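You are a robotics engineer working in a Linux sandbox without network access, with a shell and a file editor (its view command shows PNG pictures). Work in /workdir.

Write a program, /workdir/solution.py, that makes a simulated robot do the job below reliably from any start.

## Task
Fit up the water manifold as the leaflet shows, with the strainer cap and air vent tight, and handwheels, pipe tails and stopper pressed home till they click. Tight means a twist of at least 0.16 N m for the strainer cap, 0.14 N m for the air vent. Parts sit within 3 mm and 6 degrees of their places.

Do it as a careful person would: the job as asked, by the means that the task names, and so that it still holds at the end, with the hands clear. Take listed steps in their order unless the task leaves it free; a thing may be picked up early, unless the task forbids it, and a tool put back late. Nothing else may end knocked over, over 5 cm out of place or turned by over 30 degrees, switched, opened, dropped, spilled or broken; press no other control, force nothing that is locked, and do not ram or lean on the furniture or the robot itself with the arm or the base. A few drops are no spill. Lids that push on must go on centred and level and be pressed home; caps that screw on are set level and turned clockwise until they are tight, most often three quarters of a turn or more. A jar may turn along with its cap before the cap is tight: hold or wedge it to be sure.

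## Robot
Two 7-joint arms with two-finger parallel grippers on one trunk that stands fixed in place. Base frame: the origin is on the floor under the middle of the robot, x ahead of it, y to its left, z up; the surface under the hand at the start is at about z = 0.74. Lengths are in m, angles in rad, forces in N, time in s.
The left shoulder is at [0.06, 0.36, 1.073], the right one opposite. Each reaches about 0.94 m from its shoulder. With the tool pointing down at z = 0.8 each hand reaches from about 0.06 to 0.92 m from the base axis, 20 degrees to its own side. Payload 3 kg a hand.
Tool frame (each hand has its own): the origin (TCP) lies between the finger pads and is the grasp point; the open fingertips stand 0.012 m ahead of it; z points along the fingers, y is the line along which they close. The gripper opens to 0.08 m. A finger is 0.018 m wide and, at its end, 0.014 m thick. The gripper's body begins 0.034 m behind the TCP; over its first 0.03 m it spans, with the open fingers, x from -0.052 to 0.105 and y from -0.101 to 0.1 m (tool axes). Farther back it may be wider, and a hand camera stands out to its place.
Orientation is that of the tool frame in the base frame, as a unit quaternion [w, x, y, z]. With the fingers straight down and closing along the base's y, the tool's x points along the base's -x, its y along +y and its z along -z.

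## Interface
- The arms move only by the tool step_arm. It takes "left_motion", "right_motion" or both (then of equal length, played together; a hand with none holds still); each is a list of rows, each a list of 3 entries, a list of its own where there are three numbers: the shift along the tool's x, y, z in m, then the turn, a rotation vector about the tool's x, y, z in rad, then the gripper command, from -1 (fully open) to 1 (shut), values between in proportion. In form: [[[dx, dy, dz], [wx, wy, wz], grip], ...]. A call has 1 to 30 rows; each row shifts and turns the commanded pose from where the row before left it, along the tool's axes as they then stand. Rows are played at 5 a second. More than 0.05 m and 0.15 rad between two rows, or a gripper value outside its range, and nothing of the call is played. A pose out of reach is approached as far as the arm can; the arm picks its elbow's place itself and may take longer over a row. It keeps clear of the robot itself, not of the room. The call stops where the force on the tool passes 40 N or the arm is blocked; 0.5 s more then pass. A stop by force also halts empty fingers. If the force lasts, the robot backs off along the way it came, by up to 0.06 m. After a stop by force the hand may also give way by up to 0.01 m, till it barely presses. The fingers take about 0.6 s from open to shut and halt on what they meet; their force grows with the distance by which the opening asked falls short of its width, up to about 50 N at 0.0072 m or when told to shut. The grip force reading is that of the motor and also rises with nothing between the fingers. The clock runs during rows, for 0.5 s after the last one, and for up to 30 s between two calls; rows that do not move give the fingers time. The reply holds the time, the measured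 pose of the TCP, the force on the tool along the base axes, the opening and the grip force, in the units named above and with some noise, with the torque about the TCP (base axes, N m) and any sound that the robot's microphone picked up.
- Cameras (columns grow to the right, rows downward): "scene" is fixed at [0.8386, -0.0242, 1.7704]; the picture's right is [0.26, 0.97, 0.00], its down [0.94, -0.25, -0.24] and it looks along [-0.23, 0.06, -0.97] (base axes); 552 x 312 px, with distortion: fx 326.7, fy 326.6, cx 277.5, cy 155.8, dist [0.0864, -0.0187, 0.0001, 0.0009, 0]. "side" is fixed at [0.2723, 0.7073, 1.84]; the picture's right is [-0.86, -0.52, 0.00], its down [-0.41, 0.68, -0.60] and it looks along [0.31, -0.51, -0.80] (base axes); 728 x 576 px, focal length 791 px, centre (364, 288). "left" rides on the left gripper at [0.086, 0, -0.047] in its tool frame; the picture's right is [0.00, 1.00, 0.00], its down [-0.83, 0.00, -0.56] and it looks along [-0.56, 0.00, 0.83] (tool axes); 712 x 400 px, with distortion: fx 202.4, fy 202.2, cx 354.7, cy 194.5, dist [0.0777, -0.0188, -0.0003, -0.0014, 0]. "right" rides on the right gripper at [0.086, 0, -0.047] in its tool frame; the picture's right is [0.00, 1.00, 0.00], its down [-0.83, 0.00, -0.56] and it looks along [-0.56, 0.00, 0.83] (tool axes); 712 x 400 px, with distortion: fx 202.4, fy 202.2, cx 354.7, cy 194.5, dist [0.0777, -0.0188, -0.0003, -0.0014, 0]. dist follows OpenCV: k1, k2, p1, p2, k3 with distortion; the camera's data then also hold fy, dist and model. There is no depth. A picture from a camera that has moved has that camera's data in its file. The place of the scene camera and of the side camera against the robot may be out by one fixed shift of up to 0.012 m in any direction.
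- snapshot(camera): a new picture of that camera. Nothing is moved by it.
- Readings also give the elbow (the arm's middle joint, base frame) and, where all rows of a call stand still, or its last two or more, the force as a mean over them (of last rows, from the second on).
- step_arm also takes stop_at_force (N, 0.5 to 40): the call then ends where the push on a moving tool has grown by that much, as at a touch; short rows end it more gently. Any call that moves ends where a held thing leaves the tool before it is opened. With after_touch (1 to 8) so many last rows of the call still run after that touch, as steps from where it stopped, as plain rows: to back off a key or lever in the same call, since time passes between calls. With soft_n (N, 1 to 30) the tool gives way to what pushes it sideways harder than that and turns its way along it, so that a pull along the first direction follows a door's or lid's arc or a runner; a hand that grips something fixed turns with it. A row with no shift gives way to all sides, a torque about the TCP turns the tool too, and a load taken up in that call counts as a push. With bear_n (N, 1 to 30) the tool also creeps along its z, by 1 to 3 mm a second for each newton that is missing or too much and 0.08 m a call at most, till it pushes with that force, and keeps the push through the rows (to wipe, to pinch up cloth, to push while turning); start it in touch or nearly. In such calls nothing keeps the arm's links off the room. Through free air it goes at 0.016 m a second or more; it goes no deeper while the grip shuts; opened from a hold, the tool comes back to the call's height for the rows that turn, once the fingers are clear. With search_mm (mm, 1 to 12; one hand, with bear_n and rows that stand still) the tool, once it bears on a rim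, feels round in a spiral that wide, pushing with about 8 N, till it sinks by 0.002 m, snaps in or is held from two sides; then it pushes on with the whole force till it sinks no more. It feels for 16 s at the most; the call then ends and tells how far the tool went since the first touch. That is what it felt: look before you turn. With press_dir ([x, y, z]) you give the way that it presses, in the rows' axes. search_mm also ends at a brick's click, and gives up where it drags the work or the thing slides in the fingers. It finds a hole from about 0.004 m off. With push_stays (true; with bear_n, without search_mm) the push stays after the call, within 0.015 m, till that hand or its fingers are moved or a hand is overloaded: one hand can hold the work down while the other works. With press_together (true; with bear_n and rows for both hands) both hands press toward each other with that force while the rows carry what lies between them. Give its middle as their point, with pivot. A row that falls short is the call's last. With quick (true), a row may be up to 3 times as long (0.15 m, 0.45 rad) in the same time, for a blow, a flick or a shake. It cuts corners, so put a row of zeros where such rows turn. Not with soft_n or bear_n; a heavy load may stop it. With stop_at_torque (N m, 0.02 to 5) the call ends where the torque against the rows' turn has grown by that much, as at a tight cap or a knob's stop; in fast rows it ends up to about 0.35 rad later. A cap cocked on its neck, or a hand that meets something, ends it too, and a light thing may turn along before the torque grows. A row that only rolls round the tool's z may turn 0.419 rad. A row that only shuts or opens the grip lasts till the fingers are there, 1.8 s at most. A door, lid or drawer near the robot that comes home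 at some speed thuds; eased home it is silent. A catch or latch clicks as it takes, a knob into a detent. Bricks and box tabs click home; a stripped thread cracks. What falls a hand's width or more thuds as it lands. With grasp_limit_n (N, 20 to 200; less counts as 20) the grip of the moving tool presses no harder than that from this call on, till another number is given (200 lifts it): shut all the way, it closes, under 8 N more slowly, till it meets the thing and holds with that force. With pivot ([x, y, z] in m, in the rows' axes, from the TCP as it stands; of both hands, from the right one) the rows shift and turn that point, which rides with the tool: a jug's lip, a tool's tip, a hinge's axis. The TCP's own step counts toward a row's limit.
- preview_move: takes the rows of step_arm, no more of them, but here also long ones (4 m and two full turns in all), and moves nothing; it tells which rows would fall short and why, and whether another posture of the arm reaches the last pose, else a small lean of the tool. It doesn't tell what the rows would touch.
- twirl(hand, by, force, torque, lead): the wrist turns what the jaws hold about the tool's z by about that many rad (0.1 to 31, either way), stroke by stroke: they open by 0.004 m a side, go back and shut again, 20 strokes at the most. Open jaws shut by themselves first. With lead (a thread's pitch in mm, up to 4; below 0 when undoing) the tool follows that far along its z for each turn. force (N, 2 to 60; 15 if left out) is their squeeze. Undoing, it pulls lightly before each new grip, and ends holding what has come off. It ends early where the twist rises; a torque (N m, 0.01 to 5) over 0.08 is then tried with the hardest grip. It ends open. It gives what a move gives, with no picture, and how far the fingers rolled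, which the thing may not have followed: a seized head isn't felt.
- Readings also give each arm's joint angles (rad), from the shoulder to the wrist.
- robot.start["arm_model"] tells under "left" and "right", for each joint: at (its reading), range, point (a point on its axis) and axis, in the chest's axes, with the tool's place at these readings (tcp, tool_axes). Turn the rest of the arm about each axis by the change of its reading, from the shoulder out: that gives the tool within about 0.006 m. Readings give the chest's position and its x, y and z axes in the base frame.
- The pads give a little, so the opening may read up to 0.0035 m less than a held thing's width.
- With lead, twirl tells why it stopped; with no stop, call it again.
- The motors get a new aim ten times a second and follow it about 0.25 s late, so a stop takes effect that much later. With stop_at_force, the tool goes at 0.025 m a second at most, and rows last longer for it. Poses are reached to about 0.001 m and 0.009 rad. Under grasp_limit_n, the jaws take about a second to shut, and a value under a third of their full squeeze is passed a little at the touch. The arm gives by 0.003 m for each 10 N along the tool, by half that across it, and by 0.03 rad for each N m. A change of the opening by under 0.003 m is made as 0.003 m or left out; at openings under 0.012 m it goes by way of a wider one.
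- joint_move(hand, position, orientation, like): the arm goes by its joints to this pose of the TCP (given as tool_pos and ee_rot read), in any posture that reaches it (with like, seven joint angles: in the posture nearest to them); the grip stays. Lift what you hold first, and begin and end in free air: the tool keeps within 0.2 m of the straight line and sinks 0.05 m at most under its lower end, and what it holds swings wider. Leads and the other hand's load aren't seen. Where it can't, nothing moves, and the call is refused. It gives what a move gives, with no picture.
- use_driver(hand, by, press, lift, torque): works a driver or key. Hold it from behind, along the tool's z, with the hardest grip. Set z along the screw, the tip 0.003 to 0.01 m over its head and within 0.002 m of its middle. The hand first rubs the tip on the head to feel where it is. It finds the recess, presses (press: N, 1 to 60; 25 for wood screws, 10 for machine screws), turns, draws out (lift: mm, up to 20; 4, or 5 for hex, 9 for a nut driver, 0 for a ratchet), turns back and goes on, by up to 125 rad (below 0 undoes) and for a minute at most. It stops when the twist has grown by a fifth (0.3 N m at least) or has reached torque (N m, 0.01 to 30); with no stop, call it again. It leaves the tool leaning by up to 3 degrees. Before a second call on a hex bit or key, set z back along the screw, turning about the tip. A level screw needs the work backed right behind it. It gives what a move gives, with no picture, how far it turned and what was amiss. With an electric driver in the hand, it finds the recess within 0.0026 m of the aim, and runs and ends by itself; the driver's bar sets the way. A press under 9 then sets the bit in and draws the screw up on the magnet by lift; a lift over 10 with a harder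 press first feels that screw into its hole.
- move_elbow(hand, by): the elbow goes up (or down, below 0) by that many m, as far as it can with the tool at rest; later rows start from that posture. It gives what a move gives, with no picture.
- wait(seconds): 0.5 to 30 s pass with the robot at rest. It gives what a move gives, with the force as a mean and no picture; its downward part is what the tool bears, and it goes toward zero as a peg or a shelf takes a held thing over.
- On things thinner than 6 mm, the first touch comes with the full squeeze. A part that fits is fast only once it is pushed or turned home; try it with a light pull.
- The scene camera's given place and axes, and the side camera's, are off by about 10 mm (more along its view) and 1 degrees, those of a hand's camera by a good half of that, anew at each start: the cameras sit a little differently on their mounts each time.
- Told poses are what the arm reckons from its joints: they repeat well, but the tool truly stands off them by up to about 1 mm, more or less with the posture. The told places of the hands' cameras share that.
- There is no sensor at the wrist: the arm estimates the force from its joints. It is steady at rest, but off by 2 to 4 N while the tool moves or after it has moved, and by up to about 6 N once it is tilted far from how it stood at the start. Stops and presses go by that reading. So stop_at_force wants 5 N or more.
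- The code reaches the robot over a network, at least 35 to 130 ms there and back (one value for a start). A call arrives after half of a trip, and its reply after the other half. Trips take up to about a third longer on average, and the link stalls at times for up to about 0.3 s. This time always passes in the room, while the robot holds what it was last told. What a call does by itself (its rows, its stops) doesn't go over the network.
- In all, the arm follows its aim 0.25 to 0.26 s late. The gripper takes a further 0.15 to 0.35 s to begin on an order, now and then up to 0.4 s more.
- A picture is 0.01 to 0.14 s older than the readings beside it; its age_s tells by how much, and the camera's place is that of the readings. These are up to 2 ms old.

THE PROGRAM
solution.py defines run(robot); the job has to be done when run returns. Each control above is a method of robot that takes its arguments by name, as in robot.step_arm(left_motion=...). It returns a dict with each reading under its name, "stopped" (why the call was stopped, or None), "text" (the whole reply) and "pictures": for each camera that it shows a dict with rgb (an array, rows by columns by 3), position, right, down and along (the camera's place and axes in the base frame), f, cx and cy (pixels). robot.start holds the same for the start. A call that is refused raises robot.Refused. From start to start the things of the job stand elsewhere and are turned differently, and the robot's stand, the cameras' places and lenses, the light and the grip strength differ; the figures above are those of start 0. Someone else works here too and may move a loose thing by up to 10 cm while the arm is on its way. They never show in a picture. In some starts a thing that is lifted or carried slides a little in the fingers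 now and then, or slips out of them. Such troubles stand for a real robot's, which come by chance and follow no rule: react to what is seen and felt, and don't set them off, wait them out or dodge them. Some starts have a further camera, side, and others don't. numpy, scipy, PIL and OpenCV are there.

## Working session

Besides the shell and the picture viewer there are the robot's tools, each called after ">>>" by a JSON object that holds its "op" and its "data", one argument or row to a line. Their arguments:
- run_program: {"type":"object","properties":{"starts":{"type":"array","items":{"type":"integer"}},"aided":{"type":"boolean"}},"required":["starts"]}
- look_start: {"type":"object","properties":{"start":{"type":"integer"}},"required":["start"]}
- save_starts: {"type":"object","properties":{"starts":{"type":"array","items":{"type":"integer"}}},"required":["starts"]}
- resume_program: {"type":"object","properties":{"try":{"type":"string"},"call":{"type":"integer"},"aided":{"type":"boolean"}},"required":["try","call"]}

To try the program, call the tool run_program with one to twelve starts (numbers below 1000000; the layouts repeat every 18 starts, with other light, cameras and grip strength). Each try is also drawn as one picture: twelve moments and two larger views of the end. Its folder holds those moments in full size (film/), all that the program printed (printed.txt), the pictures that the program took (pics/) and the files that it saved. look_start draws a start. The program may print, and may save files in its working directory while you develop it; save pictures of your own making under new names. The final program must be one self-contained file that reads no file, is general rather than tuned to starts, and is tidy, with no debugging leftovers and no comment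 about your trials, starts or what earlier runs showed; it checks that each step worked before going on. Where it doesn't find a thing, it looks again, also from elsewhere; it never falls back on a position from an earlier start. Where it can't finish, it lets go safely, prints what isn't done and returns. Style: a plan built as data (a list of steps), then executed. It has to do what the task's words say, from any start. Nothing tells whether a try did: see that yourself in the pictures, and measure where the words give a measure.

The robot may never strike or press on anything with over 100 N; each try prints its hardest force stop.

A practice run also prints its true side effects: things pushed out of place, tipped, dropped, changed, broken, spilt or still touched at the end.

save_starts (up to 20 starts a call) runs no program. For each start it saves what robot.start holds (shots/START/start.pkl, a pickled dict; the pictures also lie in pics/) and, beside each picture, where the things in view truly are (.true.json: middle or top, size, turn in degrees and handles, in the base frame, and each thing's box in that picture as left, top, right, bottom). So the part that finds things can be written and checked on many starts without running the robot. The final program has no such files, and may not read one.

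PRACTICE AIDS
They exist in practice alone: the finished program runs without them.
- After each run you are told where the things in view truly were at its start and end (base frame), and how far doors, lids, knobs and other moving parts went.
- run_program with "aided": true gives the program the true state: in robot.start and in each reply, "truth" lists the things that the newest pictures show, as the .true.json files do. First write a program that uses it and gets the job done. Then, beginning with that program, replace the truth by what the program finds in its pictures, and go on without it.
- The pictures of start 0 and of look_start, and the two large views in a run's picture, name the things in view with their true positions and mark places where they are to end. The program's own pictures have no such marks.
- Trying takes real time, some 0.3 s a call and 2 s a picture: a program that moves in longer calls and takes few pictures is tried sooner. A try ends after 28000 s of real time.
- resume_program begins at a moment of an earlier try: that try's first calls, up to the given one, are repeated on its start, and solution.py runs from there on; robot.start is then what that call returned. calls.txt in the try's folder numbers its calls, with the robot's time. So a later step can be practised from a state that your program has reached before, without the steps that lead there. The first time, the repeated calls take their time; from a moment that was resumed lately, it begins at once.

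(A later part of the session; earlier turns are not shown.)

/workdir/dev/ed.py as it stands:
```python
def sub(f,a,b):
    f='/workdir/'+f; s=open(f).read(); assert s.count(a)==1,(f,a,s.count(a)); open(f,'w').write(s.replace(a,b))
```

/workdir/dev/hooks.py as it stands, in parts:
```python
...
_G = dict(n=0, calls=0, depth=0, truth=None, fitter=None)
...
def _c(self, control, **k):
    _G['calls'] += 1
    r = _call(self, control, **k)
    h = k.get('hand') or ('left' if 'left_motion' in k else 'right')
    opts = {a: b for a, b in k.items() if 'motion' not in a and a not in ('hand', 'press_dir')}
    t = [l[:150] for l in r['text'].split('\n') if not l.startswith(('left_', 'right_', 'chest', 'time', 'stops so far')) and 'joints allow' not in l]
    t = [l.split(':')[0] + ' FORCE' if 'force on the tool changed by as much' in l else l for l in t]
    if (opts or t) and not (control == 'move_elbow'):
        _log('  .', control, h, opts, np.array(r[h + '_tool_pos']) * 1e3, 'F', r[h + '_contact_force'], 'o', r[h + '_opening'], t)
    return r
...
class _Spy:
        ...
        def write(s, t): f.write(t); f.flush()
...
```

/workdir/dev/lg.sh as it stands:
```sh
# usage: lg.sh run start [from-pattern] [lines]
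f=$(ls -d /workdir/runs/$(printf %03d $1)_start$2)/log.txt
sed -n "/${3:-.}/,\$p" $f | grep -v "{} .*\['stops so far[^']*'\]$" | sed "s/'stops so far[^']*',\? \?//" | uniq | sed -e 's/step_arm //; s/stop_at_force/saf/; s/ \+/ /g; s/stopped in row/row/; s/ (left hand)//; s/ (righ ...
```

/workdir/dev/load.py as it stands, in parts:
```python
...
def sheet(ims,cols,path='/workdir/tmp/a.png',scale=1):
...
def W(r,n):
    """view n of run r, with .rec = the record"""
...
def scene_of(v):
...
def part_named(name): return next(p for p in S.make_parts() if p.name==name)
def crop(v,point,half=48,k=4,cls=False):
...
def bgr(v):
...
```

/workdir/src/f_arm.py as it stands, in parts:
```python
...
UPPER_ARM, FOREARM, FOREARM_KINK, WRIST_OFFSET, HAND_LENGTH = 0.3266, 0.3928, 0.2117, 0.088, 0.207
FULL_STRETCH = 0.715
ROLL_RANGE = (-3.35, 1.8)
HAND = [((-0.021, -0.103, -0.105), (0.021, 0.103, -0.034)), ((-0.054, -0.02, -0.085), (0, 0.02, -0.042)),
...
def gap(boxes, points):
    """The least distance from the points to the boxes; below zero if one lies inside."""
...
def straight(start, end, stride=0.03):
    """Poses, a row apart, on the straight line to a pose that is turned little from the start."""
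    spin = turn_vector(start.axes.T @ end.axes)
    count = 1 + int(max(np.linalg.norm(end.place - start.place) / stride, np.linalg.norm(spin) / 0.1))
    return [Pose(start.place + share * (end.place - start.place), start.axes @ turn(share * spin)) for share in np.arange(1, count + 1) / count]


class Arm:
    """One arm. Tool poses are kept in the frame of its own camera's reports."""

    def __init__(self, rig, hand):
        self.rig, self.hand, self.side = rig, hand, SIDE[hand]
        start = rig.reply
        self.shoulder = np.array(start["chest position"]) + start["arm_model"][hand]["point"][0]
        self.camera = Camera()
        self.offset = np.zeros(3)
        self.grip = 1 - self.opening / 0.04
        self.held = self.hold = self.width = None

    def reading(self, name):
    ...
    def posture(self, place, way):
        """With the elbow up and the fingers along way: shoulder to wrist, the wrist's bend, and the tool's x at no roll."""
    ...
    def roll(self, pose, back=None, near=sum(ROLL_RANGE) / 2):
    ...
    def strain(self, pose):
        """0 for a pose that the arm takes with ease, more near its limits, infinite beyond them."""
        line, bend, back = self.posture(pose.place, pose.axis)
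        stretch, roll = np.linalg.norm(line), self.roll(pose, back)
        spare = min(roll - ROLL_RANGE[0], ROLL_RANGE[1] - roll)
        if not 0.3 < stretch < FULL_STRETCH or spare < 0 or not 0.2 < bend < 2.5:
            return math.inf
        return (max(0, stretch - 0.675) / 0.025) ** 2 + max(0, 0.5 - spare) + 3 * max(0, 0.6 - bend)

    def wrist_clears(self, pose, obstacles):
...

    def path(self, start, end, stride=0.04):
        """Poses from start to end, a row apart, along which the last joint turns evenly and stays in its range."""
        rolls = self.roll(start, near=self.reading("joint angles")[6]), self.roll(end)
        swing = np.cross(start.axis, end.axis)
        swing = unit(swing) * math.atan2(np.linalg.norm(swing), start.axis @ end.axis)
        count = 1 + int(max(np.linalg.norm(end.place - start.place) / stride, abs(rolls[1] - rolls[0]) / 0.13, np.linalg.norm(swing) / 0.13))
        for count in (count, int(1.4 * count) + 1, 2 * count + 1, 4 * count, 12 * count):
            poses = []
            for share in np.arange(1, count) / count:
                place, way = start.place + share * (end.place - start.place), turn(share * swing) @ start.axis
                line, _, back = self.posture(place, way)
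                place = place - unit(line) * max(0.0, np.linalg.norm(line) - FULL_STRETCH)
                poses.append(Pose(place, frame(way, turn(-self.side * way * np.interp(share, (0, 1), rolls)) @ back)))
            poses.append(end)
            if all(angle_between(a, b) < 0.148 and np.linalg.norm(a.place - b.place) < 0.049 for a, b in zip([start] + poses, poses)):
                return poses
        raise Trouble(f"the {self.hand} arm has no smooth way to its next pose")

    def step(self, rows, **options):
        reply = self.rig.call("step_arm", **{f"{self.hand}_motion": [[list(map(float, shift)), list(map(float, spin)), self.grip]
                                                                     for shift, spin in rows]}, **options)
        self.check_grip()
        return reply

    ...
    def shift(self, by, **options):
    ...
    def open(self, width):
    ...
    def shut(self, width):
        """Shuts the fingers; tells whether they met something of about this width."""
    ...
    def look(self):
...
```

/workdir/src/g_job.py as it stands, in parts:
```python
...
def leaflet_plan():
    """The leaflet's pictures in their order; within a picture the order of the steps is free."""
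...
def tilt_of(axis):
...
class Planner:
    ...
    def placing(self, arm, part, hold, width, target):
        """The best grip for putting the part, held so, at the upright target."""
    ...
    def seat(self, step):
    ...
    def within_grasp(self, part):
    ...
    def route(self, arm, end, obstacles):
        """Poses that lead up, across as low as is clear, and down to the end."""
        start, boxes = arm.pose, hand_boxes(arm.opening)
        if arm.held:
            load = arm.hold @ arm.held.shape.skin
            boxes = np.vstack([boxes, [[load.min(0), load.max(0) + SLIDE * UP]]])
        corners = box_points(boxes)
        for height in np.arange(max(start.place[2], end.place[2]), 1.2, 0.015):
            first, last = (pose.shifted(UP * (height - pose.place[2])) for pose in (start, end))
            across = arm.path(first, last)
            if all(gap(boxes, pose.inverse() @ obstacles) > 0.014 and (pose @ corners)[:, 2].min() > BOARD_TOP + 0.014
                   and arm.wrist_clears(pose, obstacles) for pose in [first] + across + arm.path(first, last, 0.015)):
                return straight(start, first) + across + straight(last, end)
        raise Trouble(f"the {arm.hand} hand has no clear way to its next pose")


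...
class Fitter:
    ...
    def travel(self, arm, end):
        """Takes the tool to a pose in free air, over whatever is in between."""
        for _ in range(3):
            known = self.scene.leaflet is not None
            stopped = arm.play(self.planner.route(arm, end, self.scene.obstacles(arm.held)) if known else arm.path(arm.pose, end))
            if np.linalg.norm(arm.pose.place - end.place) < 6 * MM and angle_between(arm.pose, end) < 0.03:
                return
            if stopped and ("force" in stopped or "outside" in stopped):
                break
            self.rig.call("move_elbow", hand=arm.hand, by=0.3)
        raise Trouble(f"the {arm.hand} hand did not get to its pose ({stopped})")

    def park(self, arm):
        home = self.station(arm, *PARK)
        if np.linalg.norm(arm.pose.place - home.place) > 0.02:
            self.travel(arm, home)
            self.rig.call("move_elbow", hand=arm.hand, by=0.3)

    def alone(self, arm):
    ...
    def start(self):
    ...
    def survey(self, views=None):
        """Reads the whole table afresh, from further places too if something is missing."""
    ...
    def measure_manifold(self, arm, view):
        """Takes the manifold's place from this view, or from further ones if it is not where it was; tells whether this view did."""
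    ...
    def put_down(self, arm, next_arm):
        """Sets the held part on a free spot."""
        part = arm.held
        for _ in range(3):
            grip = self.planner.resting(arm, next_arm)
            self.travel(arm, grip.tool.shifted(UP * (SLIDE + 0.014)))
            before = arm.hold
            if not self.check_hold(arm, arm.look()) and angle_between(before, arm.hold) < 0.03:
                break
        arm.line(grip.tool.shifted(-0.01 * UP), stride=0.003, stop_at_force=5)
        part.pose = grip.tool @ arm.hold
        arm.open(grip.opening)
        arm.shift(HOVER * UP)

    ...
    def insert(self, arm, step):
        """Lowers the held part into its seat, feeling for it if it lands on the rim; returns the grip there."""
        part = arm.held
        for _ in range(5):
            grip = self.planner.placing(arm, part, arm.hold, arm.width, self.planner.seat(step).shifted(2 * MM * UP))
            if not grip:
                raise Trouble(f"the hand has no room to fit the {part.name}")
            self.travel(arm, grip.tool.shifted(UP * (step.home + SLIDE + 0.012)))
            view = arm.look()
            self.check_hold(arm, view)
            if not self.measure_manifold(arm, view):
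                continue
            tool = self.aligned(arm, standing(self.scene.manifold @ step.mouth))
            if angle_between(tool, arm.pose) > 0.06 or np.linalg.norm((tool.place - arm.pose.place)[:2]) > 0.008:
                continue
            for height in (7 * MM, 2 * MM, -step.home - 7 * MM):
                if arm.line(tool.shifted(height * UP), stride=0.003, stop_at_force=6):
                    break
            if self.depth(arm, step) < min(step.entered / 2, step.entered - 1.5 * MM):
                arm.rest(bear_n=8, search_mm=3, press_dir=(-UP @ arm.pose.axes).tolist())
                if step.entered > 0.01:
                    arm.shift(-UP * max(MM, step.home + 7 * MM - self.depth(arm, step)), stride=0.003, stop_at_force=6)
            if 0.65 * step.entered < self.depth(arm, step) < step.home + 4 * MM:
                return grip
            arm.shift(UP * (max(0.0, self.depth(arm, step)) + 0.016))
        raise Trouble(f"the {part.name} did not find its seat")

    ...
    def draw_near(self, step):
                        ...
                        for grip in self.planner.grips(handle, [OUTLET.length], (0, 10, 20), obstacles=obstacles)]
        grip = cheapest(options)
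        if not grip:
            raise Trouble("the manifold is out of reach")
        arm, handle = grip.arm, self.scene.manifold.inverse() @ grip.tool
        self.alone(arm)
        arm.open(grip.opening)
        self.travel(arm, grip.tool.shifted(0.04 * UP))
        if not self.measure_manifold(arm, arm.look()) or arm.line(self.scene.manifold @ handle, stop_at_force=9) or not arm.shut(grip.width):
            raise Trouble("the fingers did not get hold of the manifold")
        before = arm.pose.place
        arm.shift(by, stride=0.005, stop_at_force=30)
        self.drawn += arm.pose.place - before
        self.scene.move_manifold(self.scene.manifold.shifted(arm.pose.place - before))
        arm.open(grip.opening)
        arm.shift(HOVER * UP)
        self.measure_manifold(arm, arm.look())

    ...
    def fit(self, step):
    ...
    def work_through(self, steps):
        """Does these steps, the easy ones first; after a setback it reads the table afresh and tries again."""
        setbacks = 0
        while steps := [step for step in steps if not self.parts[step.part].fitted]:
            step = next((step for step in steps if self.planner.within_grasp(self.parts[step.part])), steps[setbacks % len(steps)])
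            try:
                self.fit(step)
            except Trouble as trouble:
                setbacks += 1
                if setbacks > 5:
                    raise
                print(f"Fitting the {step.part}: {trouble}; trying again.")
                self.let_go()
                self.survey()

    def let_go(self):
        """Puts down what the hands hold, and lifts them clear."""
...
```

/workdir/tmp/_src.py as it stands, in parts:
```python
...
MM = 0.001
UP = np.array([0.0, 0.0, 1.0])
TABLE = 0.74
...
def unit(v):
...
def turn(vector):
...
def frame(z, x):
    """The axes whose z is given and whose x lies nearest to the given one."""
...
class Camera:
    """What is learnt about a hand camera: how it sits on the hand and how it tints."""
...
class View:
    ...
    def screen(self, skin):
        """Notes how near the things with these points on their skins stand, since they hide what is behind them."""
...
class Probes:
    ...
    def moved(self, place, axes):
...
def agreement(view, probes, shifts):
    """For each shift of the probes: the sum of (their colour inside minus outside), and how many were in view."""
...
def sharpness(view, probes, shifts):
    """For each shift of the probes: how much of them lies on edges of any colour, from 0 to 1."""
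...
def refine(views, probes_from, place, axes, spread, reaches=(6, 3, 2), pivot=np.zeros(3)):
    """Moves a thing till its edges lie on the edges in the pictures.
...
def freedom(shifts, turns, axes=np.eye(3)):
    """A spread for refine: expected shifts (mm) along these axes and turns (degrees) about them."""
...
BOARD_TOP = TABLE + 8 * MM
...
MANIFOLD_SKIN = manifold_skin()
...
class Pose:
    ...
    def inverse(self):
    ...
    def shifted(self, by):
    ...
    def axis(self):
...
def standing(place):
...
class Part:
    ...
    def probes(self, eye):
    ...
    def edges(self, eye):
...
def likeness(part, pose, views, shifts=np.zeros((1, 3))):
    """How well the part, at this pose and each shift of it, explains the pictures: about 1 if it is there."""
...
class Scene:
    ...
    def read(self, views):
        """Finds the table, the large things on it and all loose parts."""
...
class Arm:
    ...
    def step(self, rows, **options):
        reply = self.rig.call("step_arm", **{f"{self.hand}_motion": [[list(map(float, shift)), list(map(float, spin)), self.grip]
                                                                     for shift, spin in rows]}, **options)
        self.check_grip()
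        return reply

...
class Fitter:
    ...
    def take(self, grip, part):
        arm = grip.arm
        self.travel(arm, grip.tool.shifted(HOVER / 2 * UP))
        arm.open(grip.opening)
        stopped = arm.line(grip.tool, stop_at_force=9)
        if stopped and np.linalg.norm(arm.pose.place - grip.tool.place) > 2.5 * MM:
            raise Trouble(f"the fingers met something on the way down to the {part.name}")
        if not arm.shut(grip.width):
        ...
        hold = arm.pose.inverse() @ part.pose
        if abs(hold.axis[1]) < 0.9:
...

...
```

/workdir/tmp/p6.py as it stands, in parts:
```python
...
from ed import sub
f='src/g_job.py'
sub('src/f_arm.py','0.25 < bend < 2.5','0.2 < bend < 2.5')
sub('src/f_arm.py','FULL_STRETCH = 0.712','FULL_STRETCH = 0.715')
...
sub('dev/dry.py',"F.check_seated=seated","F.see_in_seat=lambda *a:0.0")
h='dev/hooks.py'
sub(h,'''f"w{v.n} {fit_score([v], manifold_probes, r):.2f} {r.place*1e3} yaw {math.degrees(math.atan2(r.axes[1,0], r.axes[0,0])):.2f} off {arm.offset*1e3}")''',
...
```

```bash
cd /workdir && for s in 61 67 70 73; do echo "--- $s"; grep -B7 -A1 "^Fitting" runs/020_start$s/log.txt | grep -v "^\[[0-9|]*\] survey" | sed -e "s/'stops so far[^']*',\? \?//; s/step_arm //; s/stop_at_force/saf/; s/ \+/ /g; s/ off \[.*//" | cut -c1-200; done; grep -c "out of reach" runs/020_start*/log.txt
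```

```text
--- 61
[74|157] depth -> 2.8 lateral [-0.72 0.11] [591.7 -13.9 820.9] yaw -1 tilt 0.3
[74|157] depth -> 2.8 lateral [-0.72 0.11] [591.7 -13.9 820.9] yaw -1 tilt 0.3
[75|243] . twirl left {'by': 31, 'force': 20, 'torque': 0.32, 'lead': 1.5} [592.1 -13.7 816.5] F [1.3, -0.2, -0.7] o 0.0577 ['fingers rolled: 18.78', 'strokes: 9', 'stopped: the twist at the wrist ros
[79|247] measure_manifold -> w20 0.67 [690.28 -91.22] yaw -21.84
[79|247] see_in_seat -> w20 rise -1.4 
[79|247] fit ==================== air vent
[91|284] measure_manifold -> w21 REFOUND 0.59 [690.16 -89.06] yaw -21.87
Fitting the air vent: the fingers did not get hold of the manifold; trying again.
--
[356|969] check_hold -> w75 ok hold [ 0. 0. 37.] z[ 0. 0. -1.] 
[357|973] . left {'saf': 5} [565.4 108.9 777.3] F [-0.6, 0.1, 0.6] o 0.0206 ['stopped in row 12 (left hand) FORCE']
[359|975] put_down -> [564.2 108.1 838.2] yaw -80 tilt 0.2
[364|992] confirm -> w76 True [565.3 109.28 739.98] z[0. 0. 1.] 
[364|992] take right stopper [565.3 109.3 777. ] yaw -30 tilt 0.0 cost 1.2 w 22/38
[367|1004] . right {'saf': 9} [565.5 108.5 776.8] F [0.7, 0.7, 1.0] o 0.0374 []
[370|1009] . right {} [565. 107.6 950.7] F [0.1, -0.4, -0.2] o 0.0 ['heard: thud', 'stopped in row 6 (right hand): the held thing left the tool; the commanded pose is now the measured one']
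Fitting the stopper: the stopper is no longer between the fingers; trying again.
--- 67
[71|226] measure_manifold -> w19 0.74 [608.58 -61.58] yaw 3.68
[71|226] see_in_seat -> w19 rise -1.2 
[71|226] fit ==================== air vent
[76|235] confirm -> w21 True [805.02 331.14 754.21] z[ 0.02 -1. -0.02] 
[76|235] take left air vent [805.4 314.1 754.2] yaw -89 tilt 1.2 cost 0.6 w 28/44
[79|243] . left {'saf': 9} [805.4 314.7 754.3] F [-1.0, -1.2, 0.9] o 0.0438 []
[81|246] . left {} [805.7 314.4 783.8] F [0.4, -0.4, -0.2] o 0.0 ['stopped in row 3 (left hand): the held thing left the tool; the commanded pose is now the measured one']
Fitting the air vent: the air vent is no longer between the fingers; trying again.
--- 70
[234|683] measure_manifold -> w41 0.86 [744.46 2.06] yaw 92.46
[234|683] see_in_seat -> w41 rise 0.7 
[234|683] fit ==================== black handwheel
[239|698] confirm -> w42 True [649. 306.96 747.9 ] z[0. 0. 1.] 
[239|698] take left black handwheel [649. 307. 770.9] yaw -0 tilt 0.0 cost 1.2 w 32/48
[242|706] . left {'saf': 9} [648.1 306.2 770.6] F [-1.6, -1.0, -1.3] o 0.048 []
[245|712] . left {} [680.2 176.3 910.1] F [-2.8, 0.4, -1.7] o 0.0 ['heard: thud', 'stopped in row 10 (left hand): the held thing left the tool; the commanded pose is now the measured one']
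Fitting the black handwheel: the black handwheel is no longer between the fingers; trying again.
--- 73
[53|122] measure_manifold -> w16 0.73 [ 659.64 -146.27] yaw -8.58
[53|122] see_in_seat -> w16 rise 1.3 
[53|122] fit ==================== strainer cap
[56|127] confirm -> w17 True [741.03 166.51 747.71] z[0. 0. 1.] 
[56|127] take left strainer cap [741. 166.5 767.7] yaw -0 tilt 0.0 cost 1.0 w 38/54
[59|133] . left {'saf': 9} [741.6 167.1 767.1] F [0.0, 0.3, 0.6] o 0.054 []
[61|136] . left {} [742.1 166.6 797.1] F [-0.6, -0.3, 1.8] o 0.0277 ['stopped in row 3 (left hand): the held thing left the tool; the commanded pose is now the measured one']
Fitting the strainer cap: the strainer cap is no longer between the fingers; trying again.
--
[298|808] depth -> 19.5 lateral [0.06 0.28] [ 633.2 -176.7 866.9] yaw -12 tilt 2.6
[298|808] depth -> 19.5 lateral [0.06 0.28] [ 633.2 -176.7 866.9] yaw -12 tilt 2.6
[298|808] depth -> 19.5 lateral [0.06 0.28] [ 633.2 -176.7 866.9] yaw -12 tilt 2.6
[299|811] . right {'saf': 25} [ 636.4 -177.7 864.3] F [7.0, -1.8, -0.9] o 0.0147 ['heard: snap', 'stopped in row 10 (right hand) FORCE']
[303|816] measure_manifold -> w61 0.81 [ 657.81 -144.75] yaw -8.63
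[307|825] measure_manifold -> w63 0.72 [ 658.3 -145.44] yaw -8.65
[307|825] see_in_seat -> w63 rise 16.8 
Fitting the green pipe tail: the green pipe tail is not seen at its place; trying again.
runs/020_start61/log.txt:0
runs/020_start65/log.txt:13
runs/020_start66/log.txt:0
runs/020_start67/log.txt:0
runs/020_start68/log.txt:0
runs/020_start69/log.txt:0
runs/020_start70/log.txt:0
runs/020_start71/log.txt:7
runs/020_start72/log.txt:0
runs/020_start73/log.txt:0
```

```bash
cd /workdir && W=190 bash dev/lg.sh 20 73 "=== green pipe" 34 | grep -v "^\[[0-9|]*\] *\. right {'saf': 6}"; W=190 bash dev/lg.sh 20 61 "=== air vent" 9; cd dev; cat > x.py <<'E'
from load import *
from S import *
ims=[]
for n in (59,60,61,62,63):
    v=W('20s73',n); ims.append(crop(v,[.634,-.177,.85],80,2))
v=W('20s61',21); v.screen(np.zeros((0,3))); m=Pose(*v.rec['manifold'])
ims.append(cv2.resize(bgr(v),None,fx=.8,fy=.8))
sheet(ims,3)
E
python x.py
```

```text
[285|783] fit ==================== green pipe tail
[288|788] confirm -> w59 True [ 624.45 -361.81 747.98] 
[288|788] take right green pipe tail [ 624.4 -361.8 828. ] yaw -10 tilt 0.0 cost 0.9 w 15/31
[291|796] . right {'saf': 9} [ 624.7 -362.7 828.3] F [1.1, 0.2, 0.2] o 0.0309 []
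[295|802] check_hold -> w60 SLID hold [ 3.89 0.29 81.83] z[-0.05 -0. -1. ] 
[295|802] mm -> w60 0.79 [ 658.1 -144.85] yaw -8.62
[298|808] depth -> 19.5 lateral [0.06 0.28] [ 633.2 -176.7 866.9] yaw -12 tilt 2.6
[299|811] . right {'saf': 25} [ 636.4 -177.7 864.3] F [7.0, -1.8, -0.9] o 0.0147 ['heard: snap', 'row 10 FORCE']
[303|816] mm -> w61 0.81 [ 657.81 -144.75] yaw -8.63
[307|825] mm -> w63 0.72 [ 658.3 -145.44] yaw -8.65
[307|825] see_in_seat -> w63 rise 16.8 
Fitting the green pipe tail: the green pipe tail is not seen at its place; trying again.
[307|825] survey 
[369|970] survey -> manifold [ 658.18 -145.16 740. ] stopper [645.0, -463.0, 759.0]; green pipe tail None; yellow pipe tail [699.0, -367.0, 798.0]
[369|970] fit ==================== stopper
[374|991] confirm -> w89 True [ 664.01 -469.61 758.34] z[-0.93 0.38 0.02] 
[374|991] take right stopper [ 629.7 -455.7 762. ] yaw -22 tilt 0.0 cost 2.1 w 22/38
[377|1001] . right {'saf': 9} [ 630.5 -456.5 762.4] F [-0.3, 0.3, -0.4] o 0.0379 []
[379|1004] put_down right for right
[381|1011] check_hold -> w90 ok hold [-36.72 -0. 4.09] z[ 1. 0. -0.02] 
[382|1014] . right {'saf': 5} [ 766.4 -440.2 763.6] F [1.1, 0.7, -0.1] o 0.0204 ['row 13 FORCE']
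[384|1017] put_down -> [ 765.6 -440.7 823.5] yaw -80 tilt 6.9
[389|1029] confirm -> w92 True [ 771.8 -475.67 755.26] z[-0.16 0.98 0.14] 
[389|1029] take right stopper [ 770.5 -467.8 763.3] yaw 99 tilt 8.1 cost 2.0 w 15/31
[392|1038] . right {'saf': 9} [ 770.4 -468.4 763.5] F [0.6, 0.5, -1.2] o 0.0311 []
[394|1041] hand_over right
[394|1041] handing -> [533.4 5.3 889.8] yaw 90 tilt 41.4 take [ 0. 0. 37.] yaw 0 tilt 0.0
[399|1056] . left {'saf': 10} [531.2 33.5 898.1] F [1.5, 3.0, 0.1] o 0.0377 []
[404|1067] put_down left for right
[406|1074] check_hold -> w93 ok hold [ 0. 0. 37.] z[ 0. 0. -1.] 
[407|1078] . left {'saf': 5} [661.1 -12.3 778. ] F [0.2, 1.1, 1.3] o 0.0209 ['row 13 FORCE']
[79|247] fit ==================== air vent
[91|284] mm -> w21 REFOUND 0.59 [690.16 -89.06] yaw -21.87
Fitting the air vent: the fingers did not get hold of the manifold; trying again.
[91|284] survey 
[125|351] survey -> manifold [689.99 -89.3 740. ] air vent [843.0, 248.0, 762.0]; stopper [715.0, -388.0, 759.0]; blue handwheel [662.0, 89.0, 761.0]; green handwheel [689.0, 272.0, 761.0]; 
[125|351] fit ==================== air vent
[128|380] mm -> w39 0.67 [690.66 -89.45] yaw -21.90
[129|382] . right {'saf': 9} [ 748.4 -151.2 804.7] F [2.2, -1.9, -0.4] o 0.0409 []
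[131|385] . right {'saf': 30} [ 733.2 -158.9 803.9] F [11.6, -0.9, -0.7] o 0.0245 []
```

View /workdir/tmp/a.png

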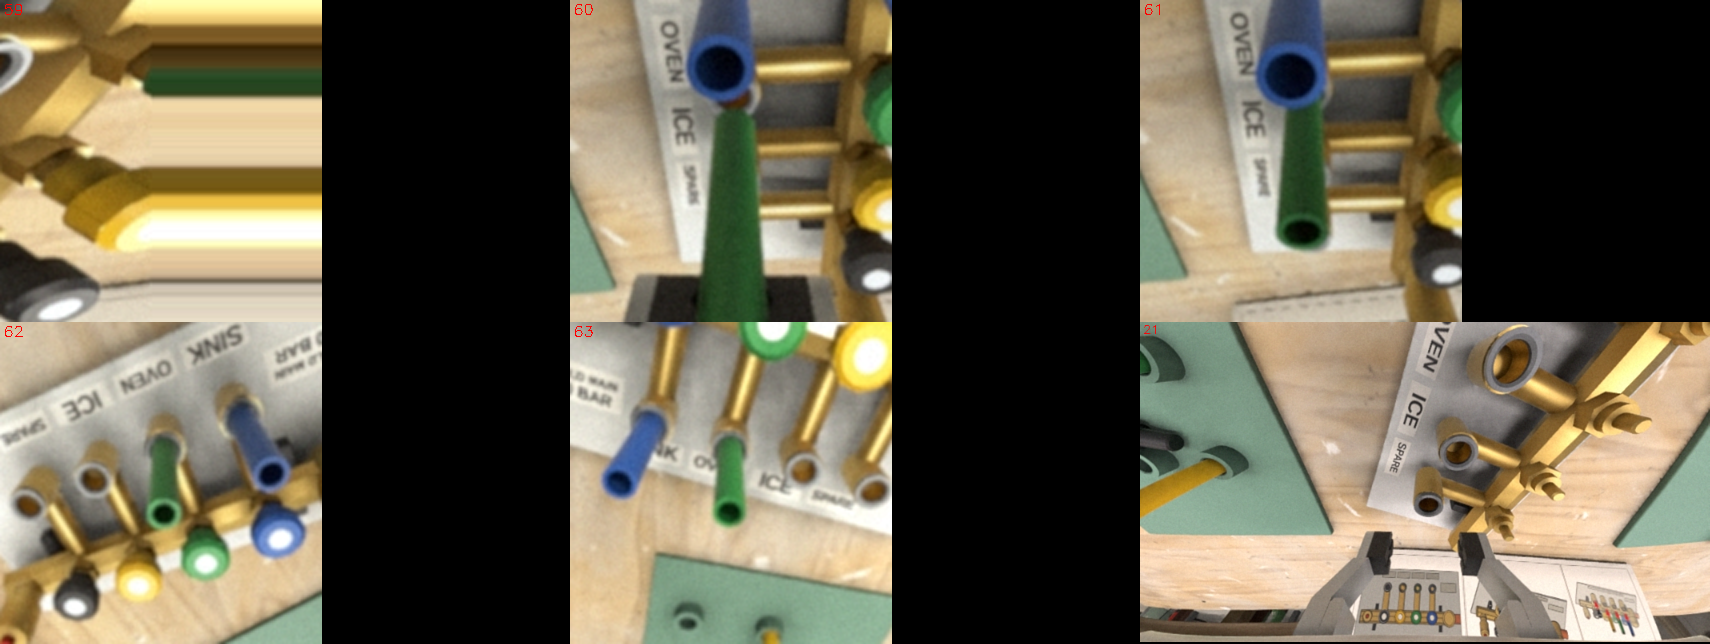

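```bash
cd /workdir/dev && sed -n 120,216p ../src/c_shapes.py; sed -n 60,100p dry.py
```

```text
        """Probes on the sharp rims that face the eye."""
        probes = sum((ring_probes(height * UP, radius, "white", eye) for height, radius in self.rims), NO_PROBES)
        return probes[~self.blocks(eye, probes.points, 0.985)]

    def markings(self, eye):
        probes = NO_PROBES
        for height, radius, colour in self.marks:
            if unit(eye - height * UP)[2] * (1 if height > 0 else -1) > 0.3:
                probes += ring_probes(height * UP, radius, colour, eye)
        return probes


def pixel_size(view, probes):
    """Where the probes lie in the picture, and how far a metre along their normals goes there."""
    pixels = view.project(probes.points)
    return pixels, (view.project(probes.points + 1e-4 * probes.normals) - pixels) / 1e-4


def agreement(view, probes, shifts):
    """For each shift of the probes: the sum of (their colour inside minus outside), and how many were in view."""
    if len(probes.points) == 0:
        return np.zeros((2, len(shifts)))
    pixels, across = pixel_size(view, probes)
    step = unit(across) * np.maximum(2.0, 1.6 * MM * np.linalg.norm(across, axis=1, keepdims=True))
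    middle = probes.points.mean(0)
    pixels = pixels + (view.project(middle + shifts) - view.project(middle))[:, None]
    inner, outer = view.cells(pixels - step), view.cells(pixels + step)
    seen = view.free[inner] & view.free[outer] & (np.linalg.norm(probes.points - view.place, axis=1) < view.nearest[inner] + 0.012)
    contrast = view.shades[(probes.shades,) + inner].astype(np.float32) - view.shades[(probes.shades,) + outer]
    return np.array([(contrast * seen).sum(1) / 255, seen.sum(1)])


def sharpness(view, probes, shifts):
    """For each shift of the probes: how much of them lies on edges of any colour, from 0 to 1."""
    across = unit(pixel_size(view, probes)[1])
    pixels = view.project(probes.points + shifts[:, None])
    sideways, downward = (sample(slope, pixels) for slope in view.slopes)
    over = np.linalg.norm(sideways * across[:, :1] + downward * across[:, 1:], axis=-1)
    beside = np.linalg.norm(sideways * across[:, 1:] - downward * across[:, :1], axis=-1)
    seen = view.free[view.cells(pixels)]
    return np.sum(seen * np.maximum(over - 1.5 * beside, 0) / (over + 0.06), axis=1) / (seen.sum(1) + 15.0)


def find_edges(view, probes, reach):
    """For each probe: how far along its normal the edge lies (m), the pixels to a metre, and a weight."""
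    pixels, across = pixel_size(view, probes)
    scale = np.linalg.norm(across, axis=1)
    steps = np.arange(-reach - 2.5, reach + 2.6, 0.5)
    line = pixels[:, None] + steps[:, None] * unit(across)[:, None]
    along = unit(across)[:, None, ::-1] * [1, -1]
    colours = sum(sample(view.rgb, line + k * along).astype(np.float32) for k in (-1, 0, 1)) / 3
    cells = view.cells(line)
    shade = view.shades[(probes.shades[:, None],) + cells] / 255
    change = np.linalg.norm(colours[:, 6:-4] + colours[:, 7:-3] - colours[:, 4:-6] - colours[:, 3:-7], axis=-1) / 2
    drop = np.clip(shade[:, :-10] + shade[:, 2:-8] - shade[:, 10:] - shade[:, 8:-2], 0, 2) / 2
    drop *= view.free[cells][:, :-10] & view.free[cells][:, 10:]
    peaks = (change[:, 1:-1] >= change[:, :-2]) & (change[:, 1:-1] > change[:, 2:])
    merit = (np.sqrt(change) * drop * np.exp(-0.5 * (steps[5:-5] / reach) ** 2))[:, 1:-1] * peaks
    best, each = merit.argmax(1) + 1, np.arange(len(merit))
    offset = steps[5 + best] + 0.5 * np.clip(peak_offset(*(change[each, best + k] for k in (-1, 0, 1))), -1, 1)
    weight = (merit[each, best - 1] > 0) * drop[each, best] * np.minimum(1, change[each, best] / 25)
    return offset / np.maximum(scale, 1), scale, weight * (drop[each, best] > 0.3)


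def refine(views, probes_from, place, axes, spread, reaches=(6, 3, 2), pivot=np.zeros(3)):
    """Moves a thing till its edges lie on the edges in the pictures.

    probes_from(eye) gives the probes in the thing's own axes. The columns of spread are the shifts
    and turns (about the pivot) that are open to it, each as large as it is expected to be.
    """
    middle, amounts, moved = place + axes @ pivot, np.zeros(spread.shape[1]), (place, axes)
    for reach in reaches:
        rows, gaps, weights = [], [], []
        for view in views:
            probes = probes_from((view.place - moved[0]) @ moved[1]).moved(*moved)
            probes = probes[view.shows(probes.points)]
            if len(probes.points):
                offset, scale, weight = find_edges(view, probes, reach)
                lever = probes.points - moved[0] - moved[1] @ pivot
                rows.append(np.c_[probes.normals, np.cross(lever, probes.normals)] @ spread * scale[:, None])
                gaps.append(offset * scale + rows[-1] @ amounts)
                weights.append(weight * min(1.0, 25 / max(weight.sum(), 1)) / 0.4 ** 2)
        if rows:
            rows, gaps, weights = np.vstack(rows), np.concatenate(gaps), np.concatenate(weights)
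            for width in reach * np.array([1, 0.7, 0.5, 0.35, 0.3, 0.3]):
                trust = weights / (1 + ((gaps - rows @ amounts) / width) ** 2)
                amounts = np.linalg.solve((rows.T * trust) @ rows + np.eye(len(amounts)), (rows.T * trust) @ gaps)
            new_axes = turn(spread[3:] @ amounts) @ axes
            moved = middle + spread[:3] @ amounts - new_axes @ pivot, new_axes
    return moved


def freedom(shifts, turns, axes=np.eye(3)):
    """A spread for refine: expected shifts (mm) along these axes and turns (degrees) about them."""
    spread = np.zeros((6, 6))
    spread[:3, :3], spread[3:, 3:] = axes * np.array(shifts) * MM, axes * np.radians(turns)
    return spread
        def g(f,*a):
            t=note(f,*a)
            if t: R.notes.append(t)
            R.cur=(R.step.part,name); return F._o[name](f,*a)
        setattr(F,name,g)
    def onfit(f,step): R.step=step; return '|'+''.join(w[0] for w in step.part.split())+':'
    tilt=lambda p: round(S.tilt_of(-p.axis))
    wrap('fit',onfit); wrap('take',lambda f,g,p:f"{g.arm.hand[0].upper()}{tilt(g.tool) or ''}"+(f'({g.cost:.0f})' if g.cost>4 else '')+('' if p.name==R.step.part else '*'+p.name))
    wrap('put_down',lambda f,*a:'p'); wrap('hand_over',lambda f,*a:'h'); wrap('insert',lambda f,*a:''); wrap('draw_near',lambda f,*a:'')
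    if os.environ.get('ONLY'):
        fit=F.fit
        def only(f,step):
            if step.part in os.environ['ONLY'].split(','): return fit(f,step)
            p=f.parts[step.part]; p.pose=f.planner.seat(step); p.fitted=True
        F.fit=only
    t=time.time()
    try: S.run(R)
    except Exception: traceback.print_exc()
    print(n%18,''.join(R.notes),f'rows {R.rows} looks {R.looks} {time.time()-t:.0f}s moved {np.linalg.norm(R.f.drawn)*1e3:.0f}',{k:float(v) for k,v in R.clash.items()} or '',flush=True)
def T(p): return f"{np.round(p.place*1e3)} z{p.axis.round(2)} x{p.axes[:,0].round(2)}"
if V:
    def spy(cls,name,show):
        f=getattr(cls,name)
        def g(s,*a,**k):
            try: r=f(s,*a,**k)
            except S.Trouble as e: print(name,'!!',e); raise
            print(name,show(r,s,*a)); return r
        setattr(cls,name,g)
    G=lambda r,s,p,*a: f"part {T(p.pose)} -> "+(f"{r.arm.hand} {r.cost:.1f} {T(r.tool)}" if r else 'None')
    for k in ('giving_grip','any_grip','fitting_grip'): spy(S.Planner,k,G)
    spy(S.Planner,'resting',lambda r,s,arm,*a:f"{r.cost:.1f} {T(r.tool)} hold {T(arm.hold)}")
if __name__=='__main__':
    for n in map(int,sys.argv[1:]): dry(n)
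```

```bash
cd /workdir/dev && cat > x.py <<'E'
from ed import sub
A='src/f_arm.py'; J='src/g_job.py'
sub(A,'FULL_STRETCH = 0.715\n','FULL_STRETCH, LEAST_BEND = 0.715, 0.4\n')
sub(A,'np.linalg.norm(spin) / 0.1))','np.linalg.norm(spin) / 0.145))')
sub(A,'''class Arm:
    """One arm.''','''def joined(poses):
    """The poses after the first, with further ones wherever two lie more than a row apart."""
    return [pose for start, end in zip(poses, poses[1:]) for pose in straight(start, end, 0.048)]


class Arm:
    """One arm.''')
sub(A,'''        self.camera = Camera()
''','''        self.first_posture = list(self.reading("joint angles"))
        self.camera = Camera()
''')
sub(A,'not 0.2 < bend < 2.5:','not LEAST_BEND < bend < 2.5:')
sub(A,'3 * max(0, 0.6 - bend)','5 * max(0, 0.6 - bend)')
s=open('/workdir/'+A).read()
a=s.index('    def path(self'); b=s.index('    def step(self')
s=s[:a]+'''    def eased(self, pose):
        """The nearest pose at which the wrist is not straight and the arm not overstretched."""
        while self.posture(pose.place, pose.axis)[1] < LEAST_BEND and pose.axis[2] > -0.999:
            pose = Pose(pose.place, turn(0.02 * unit(np.cross(UP, pose.axis))) @ pose.axes)
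        line = self.posture(pose.place, pose.axis)[0]
        return pose.shifted(-unit(line) * max(0.0, np.linalg.norm(line) - FULL_STRETCH))

    def path(self, start, end, stride=0.04):
        """Poses from start to end, a row apart, along which the last joint turns evenly and stays in its range."""
        rolls = self.roll(start, near=self.reading("joint angles")[6]), self.roll(end)
        swing = np.cross(start.axis, end.axis)
        swing = unit(swing) * math.atan2(np.linalg.norm(swing), start.axis @ end.axis)
        count = 1 + int(max(np.linalg.norm(end.place - start.place) / stride, abs(rolls[1] - rolls[0]) / 0.11, np.linalg.norm(swing) / 0.11))
        poses = []
        for share in np.arange(1, count) / count:
            pose = self.eased(Pose(start.place + share * (end.place - start.place), turn(share * swing) @ start.axes))
            back = self.posture(pose.place, pose.axis)[2]
            poses.append(Pose(pose.place, frame(pose.axis, turn(-self.side * pose.axis * np.interp(share, (0, 1), rolls)) @ back)))
        return joined([start] + poses + [end])

    def mend_posture(self):
        """Raises the elbow; if the wrist has flipped over, it goes by the joints to an upright pose high above the table."""
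        angles = self.reading("joint angles")
        if abs(angles[4]) < 2.3 and angles[5] > 0:
            self.rig.call("move_elbow", hand=self.hand, by=0.3)
            return
        for _ in range(12):
            if self.pose.place[2] < 0.94:
                self.shift(0.04 * UP)
        self.rig.call("joint_move", hand=self.hand, position=[0.55, self.side * 0.36, 1.08], orientation=[0, 0, 1, 0], like=self.first_posture)

'''+s[b:]
open('/workdir/'+A,'w').write(s)
sub(J,'''        for height in np.arange(max(start.place[2], end.place[2]), 1.2, 0.015):
            first, last = (pose.shifted(UP * (height - pose.place[2])) for pose in (start, end))
            across = arm.path(first, last)
            if all(gap(boxes, pose.inverse() @ obstacles) > 0.014 and (pose @ corners)[:, 2].min() > BOARD_TOP + 0.014
                   and arm.wrist_clears(pose, obstacles) for pose in [first] + across + arm.path(first, last, 0.015)):
                return straight(start, first) + across + straight(last, end)
''','''        for height in np.arange(min(max(start.place[2], end.place[2]), 0.95), 1.2, 0.015):
            rising, sinking = ([arm.eased(each) for each in straight(pose, pose.shifted(UP * max(0.0, height - pose.place[2])))]
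                               for pose in (start, end))
            first, last = rising[-1], sinking[-1]
            across = arm.path(first, last)
            if all(gap(boxes, pose.inverse() @ obstacles) > 0.014 and (pose @ corners)[:, 2].min() > BOARD_TOP + 0.014
                   and arm.wrist_clears(pose, obstacles) for pose in [first] + across + arm.path(first, last, 0.015)):
                return joined([start] + rising + across + sinking[-2::-1] + [end])
''')
sub(J,'''        for _ in range(3):
            known = self.scene.leaflet is not None
''','''        end, known = arm.eased(end), self.scene.leaflet is not None
        for _ in range(4):
''')
sub(J,'''                break
            self.rig.call("move_elbow", hand=arm.hand, by=0.3)
''','''                break
            arm.mend_posture()
''')
sub(J,'''            self.travel(arm, home)
            self.rig.call("move_elbow", hand=arm.hand, by=0.3)
''','''            self.travel(arm, home)
            arm.mend_posture()
''')
sub(J,'''        part = arm.held
        for _ in range(5):
            grip = self.planner.placing(''','''        part, measured = arm.held, False
        for _ in range(6):
            grip = self.planner.placing(''')
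sub(J,'''            if not self.measure_manifold(arm, view):
                continue
            tool =''','''            measured = not measured and not self.measure_manifold(arm, view)
            if measured:
                continue
            tool =''')
sub(J,'''        if not self.measure_manifold(arm, arm.look()) or arm.line(self.scene.manifold @ handle, stop_at_force=9) or not arm.shut(grip.width):
''','''        if not self.measure_manifold(arm, arm.look()):
            self.travel(arm, (self.scene.manifold @ handle).shifted(0.04 * UP))
        if arm.line(self.scene.manifold @ handle, stop_at_force=9) or not arm.shut(grip.width):
''')
sub(J,'''        setbacks = 0
        while steps := [step for step in steps if not self.parts[step.part].fitted]:
            step = next((step for step in steps if self.planner.within_grasp(self.parts[step.part])), steps[setbacks % len(steps)])
            try:
                self.fit(step)
            except Trouble as trouble:
                setbacks += 1
                if setbacks > 5:
                    raise
                print(f"Fitting the {step.part}: {trouble}; trying again.")
                self.let_go()
                self.survey()
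''','''        setbacks, upset = 0, False
        while steps := [step for step in steps if not self.parts[step.part].fitted]:
            try:
                if upset:
                    self.let_go()
                    self.survey()
                    upset = False
                self.fit(next((step for step in steps if self.planner.within_grasp(self.parts[step.part])), steps[setbacks % len(steps)]))
            except Trouble as trouble:
                setbacks, upset = setbacks + 1, True
                if setbacks > 6:
                    raise
                print(f"Setback: {trouble}; trying again.")
''')
sub('dev/hooks.py','''    opts = {a: b''','''    q = r[h + '_joint angles']; arm = _G['fitter'].arms[h == 'right']
    with open('joints.txt', 'a') as jf: print(_G['calls'], h, *q, round(arm.posture(arm.pose.place, arm.pose.axis)[1], 2), round(arm.roll(arm.pose, near=q[6]), 2), round(tilt_of(-arm.pose.axis)), file=jf)
    opts = {a: b''')
E
python x.py; cat > bench_seat.py <<'E'
"""see_in_seat on saved first views: true seat (should give 0) and a seat taken 8 mm too low (should give 8)."""
from load import *
from S import *
import re
steps={s.part:s for ss in leaflet_plan() for s in ss}
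def cases():
    for d in sorted(glob.glob('/workdir/runs/019_start*')+glob.glob('/workdir/runs/020_start*')):
        r=os.path.basename(d).replace('_start','s').lstrip('0'); name=None; mm=[]
        for l in open(d+'/log.txt'):
            if '=====' in l: name=l.split('= ')[-1].strip(); mm=[]
            if 'heard: snap' in l or 'twirl' in l or 'depth ->' in l: mm=[]
            if m:=re.search(r'measure_manifold -> w(\d+) .*?\[ ?([-\d.]+) +([-\d.]+) *\] yaw ([-\d.]+)',l): mm.append(m.groups())
            if 'see_in_seat ->' in l and mm:
                n,x,y,yaw=mm[0]; yield r,int(n),name,Pose(np.array([float(x)/1e3,float(y)/1e3,TABLE]),turn(UP*math.radians(float(yaw))))
if __name__=='__main__':
    out=[]
    for r,n,name,m in cases():
        v=W(r,n); sc=scene_of(v); part=next(p for p in sc.parts if p.name==name); old=sc.manifold
        sk=[m@MANIFOLD_SKIN]+[p.pose@p.shape.skin for p in sc.parts if p.pose and p is not part]
        v.screen(np.vstack(sk)); v.shades; v.slopes
        out.append((r,n,name,m,v.rec['call'],v))
    print(len(out))
    def old(part,step,seat,views):
        rises=np.arange(0, step.home, 2 * MM)[:, None] * UP
        seen = seat.shifted(rises[np.argmax(likeness(part, seat, views, rises) - 5 * rises[:, 2])])
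        seen = Pose(*refine(views, part.probes, seen.place, seen.axes, freedom((0.5, 0.5, 4), (1, 1, 0)), (6, 3, 2)))
        return (seen.place - seat.place)[2],likeness(part, seen, views)[0]
    def new(part,step,seat,views,pen=5):
        def cut(p): return p[p.points[:,2]>step.home+4*MM]
        rises=np.arange(0, step.home, 2 * MM)[:, None] * UP
        score=0
        for view in views:
            eye=seat.inverse()@view.place
            f,s=agreement(view,cut(part.probes(eye)).moved(seat.place,seat.axes),rises)
            e=cut(part.edges(eye)); e=e[abs(e.normals[:,2])>0.15]
            score=score+f/(s+4)+sharpness(view,e.moved(seat.place,seat.axes),rises)
        seen = seat.shifted(rises[np.argmax(score/len(views) - pen * rises[:, 2])])
        seen = Pose(*refine(views, lambda eye: cut(part.probes(eye)), seen.place, seen.axes, freedom((0.5, 0.5, 4), (1, 1, 0)), (6, 3, 2)))
        return (seen.place - seat.place)[2],likeness(part, seen, views)[0]
    for f in (old,new):
        res={}
        for r,n,name,m,call,v in out:
            step=steps[name]; part=part_named(name); seat=standing(m@(step.mouth-UP*step.home))
            k=name.split()[-1] if 'cap' in name or ' ' in name else name
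            res.setdefault(k,[]).append((f(part,step,seat,[v])+f(part,step,seat.shifted(-7*MM*UP),[v]),r,n))
        for k,a in res.items():
            x=np.array([b[0] for b in a])*[1e3,1,1e3,1]
            print(f.__name__,k,len(a),'rise',np.percentile(x[:,0],[0,10,50,90,100]).round(1),'like',x[:,1].min().round(2),'low seat',np.percentile(x[:,2],[0,10,50,90,100]).round(1),[(b[1],b[2],round(b[0][0]*1e3,1)) for b in a if abs(b[0][0])>0.0025])
E
python bench_seat.py
```

```text
213
old strainer 22 rise [-0.5 -0.1  0.8  2.1  3.3] like 0.21 low seat [ 6.2  7.   7.7  8.8 10.5] [('19s56', 20, np.float64(2.9)), ('19s59', 16, np.float64(3.3))]
old cap 20 rise [-1.6 -1.6 -1.1 -0.4 -0. ] like 0.45 low seat [5.3 5.4 5.9 6.6 6.9] []
old vent 20 rise [-0.9 -0.4  0.3  0.9  4. ] like 0.3 low seat [ 6.1  6.6  7.3  7.9 10.9] [('19s64', 53, np.float64(4.0))]
old handwheel 76 rise [-1.6 -1.  -0.3  0.4  1. ] like 0.57 low seat [5.3 6.  6.7 7.4 8. ] []
old tail 58 rise [-3.2 -2.3 -0.8  1.  15.9] like 0.46 low seat [ 0.   3.9  6.3 12.  15.3] [('19s54', 45, np.float64(15.9)), ('19s63', 77, np.float64(-2.7)), ('20s61', 64, np.float64(-3.2)), ('20s66', 48, np.float64(-2.9)), ('20s68', 50, np.float64(5.5)), ('20s73', 61, np.float64(-2.8)), ('20s73', 101, np.float64(-2.6))]
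old stopper 17 rise [-1.3 -1.3 -0.4  0.3  0.4] like 0.44 low seat [5.6 5.7 6.6 7.3 7.5] []
new strainer 22 rise [-0.4 -0.1  0.6  2.8  4.7] like 0.21 low seat [ 5.8  6.7  7.7  9.3 10.7] [('19s56', 20, np.float64(2.9)), ('19s59', 16, np.float64(3.1)), ('20s66', 18, np.float64(4.7))]
new cap 20 rise [-1.8 -1.5 -1.1 -0.7  2.3] like 0.43 low seat [5.2 5.4 5.9 6.3 6.9] []
new vent 20 rise [-0.9 -0.4  0.3  0.9  4. ] like 0.3 low seat [ 6.1  6.5  7.3  7.9 10.9] [('19s64', 53, np.float64(4.0))]
new handwheel 76 rise [-1.5 -1.  -0.3  0.4  0.9] like 0.57 low seat [5.5 6.  6.7 7.4 7.8] []
new tail 58 rise [-3.7 -2.6 -1.   0.8  2.1] like 0.53 low seat [3.3 4.4 6.  7.8 9.3] [('19s54', 45, np.float64(-3.7)), ('19s63', 77, np.float64(-3.1)), ('20s61', 64, np.float64(-3.1)), ('20s66', 48, np.float64(-2.9)), ('20s73', 61, np.float64(-2.8)), ('20s73', 100, np.float64(-2.5)), ('20s73', 101, np.float64(-2.7))]
new stopper 17 rise [-1.3 -1.2 -0.4  0.2  0.5] like 0.44 low seat [5.6 5.7 6.7 7.3 7.5] []
```

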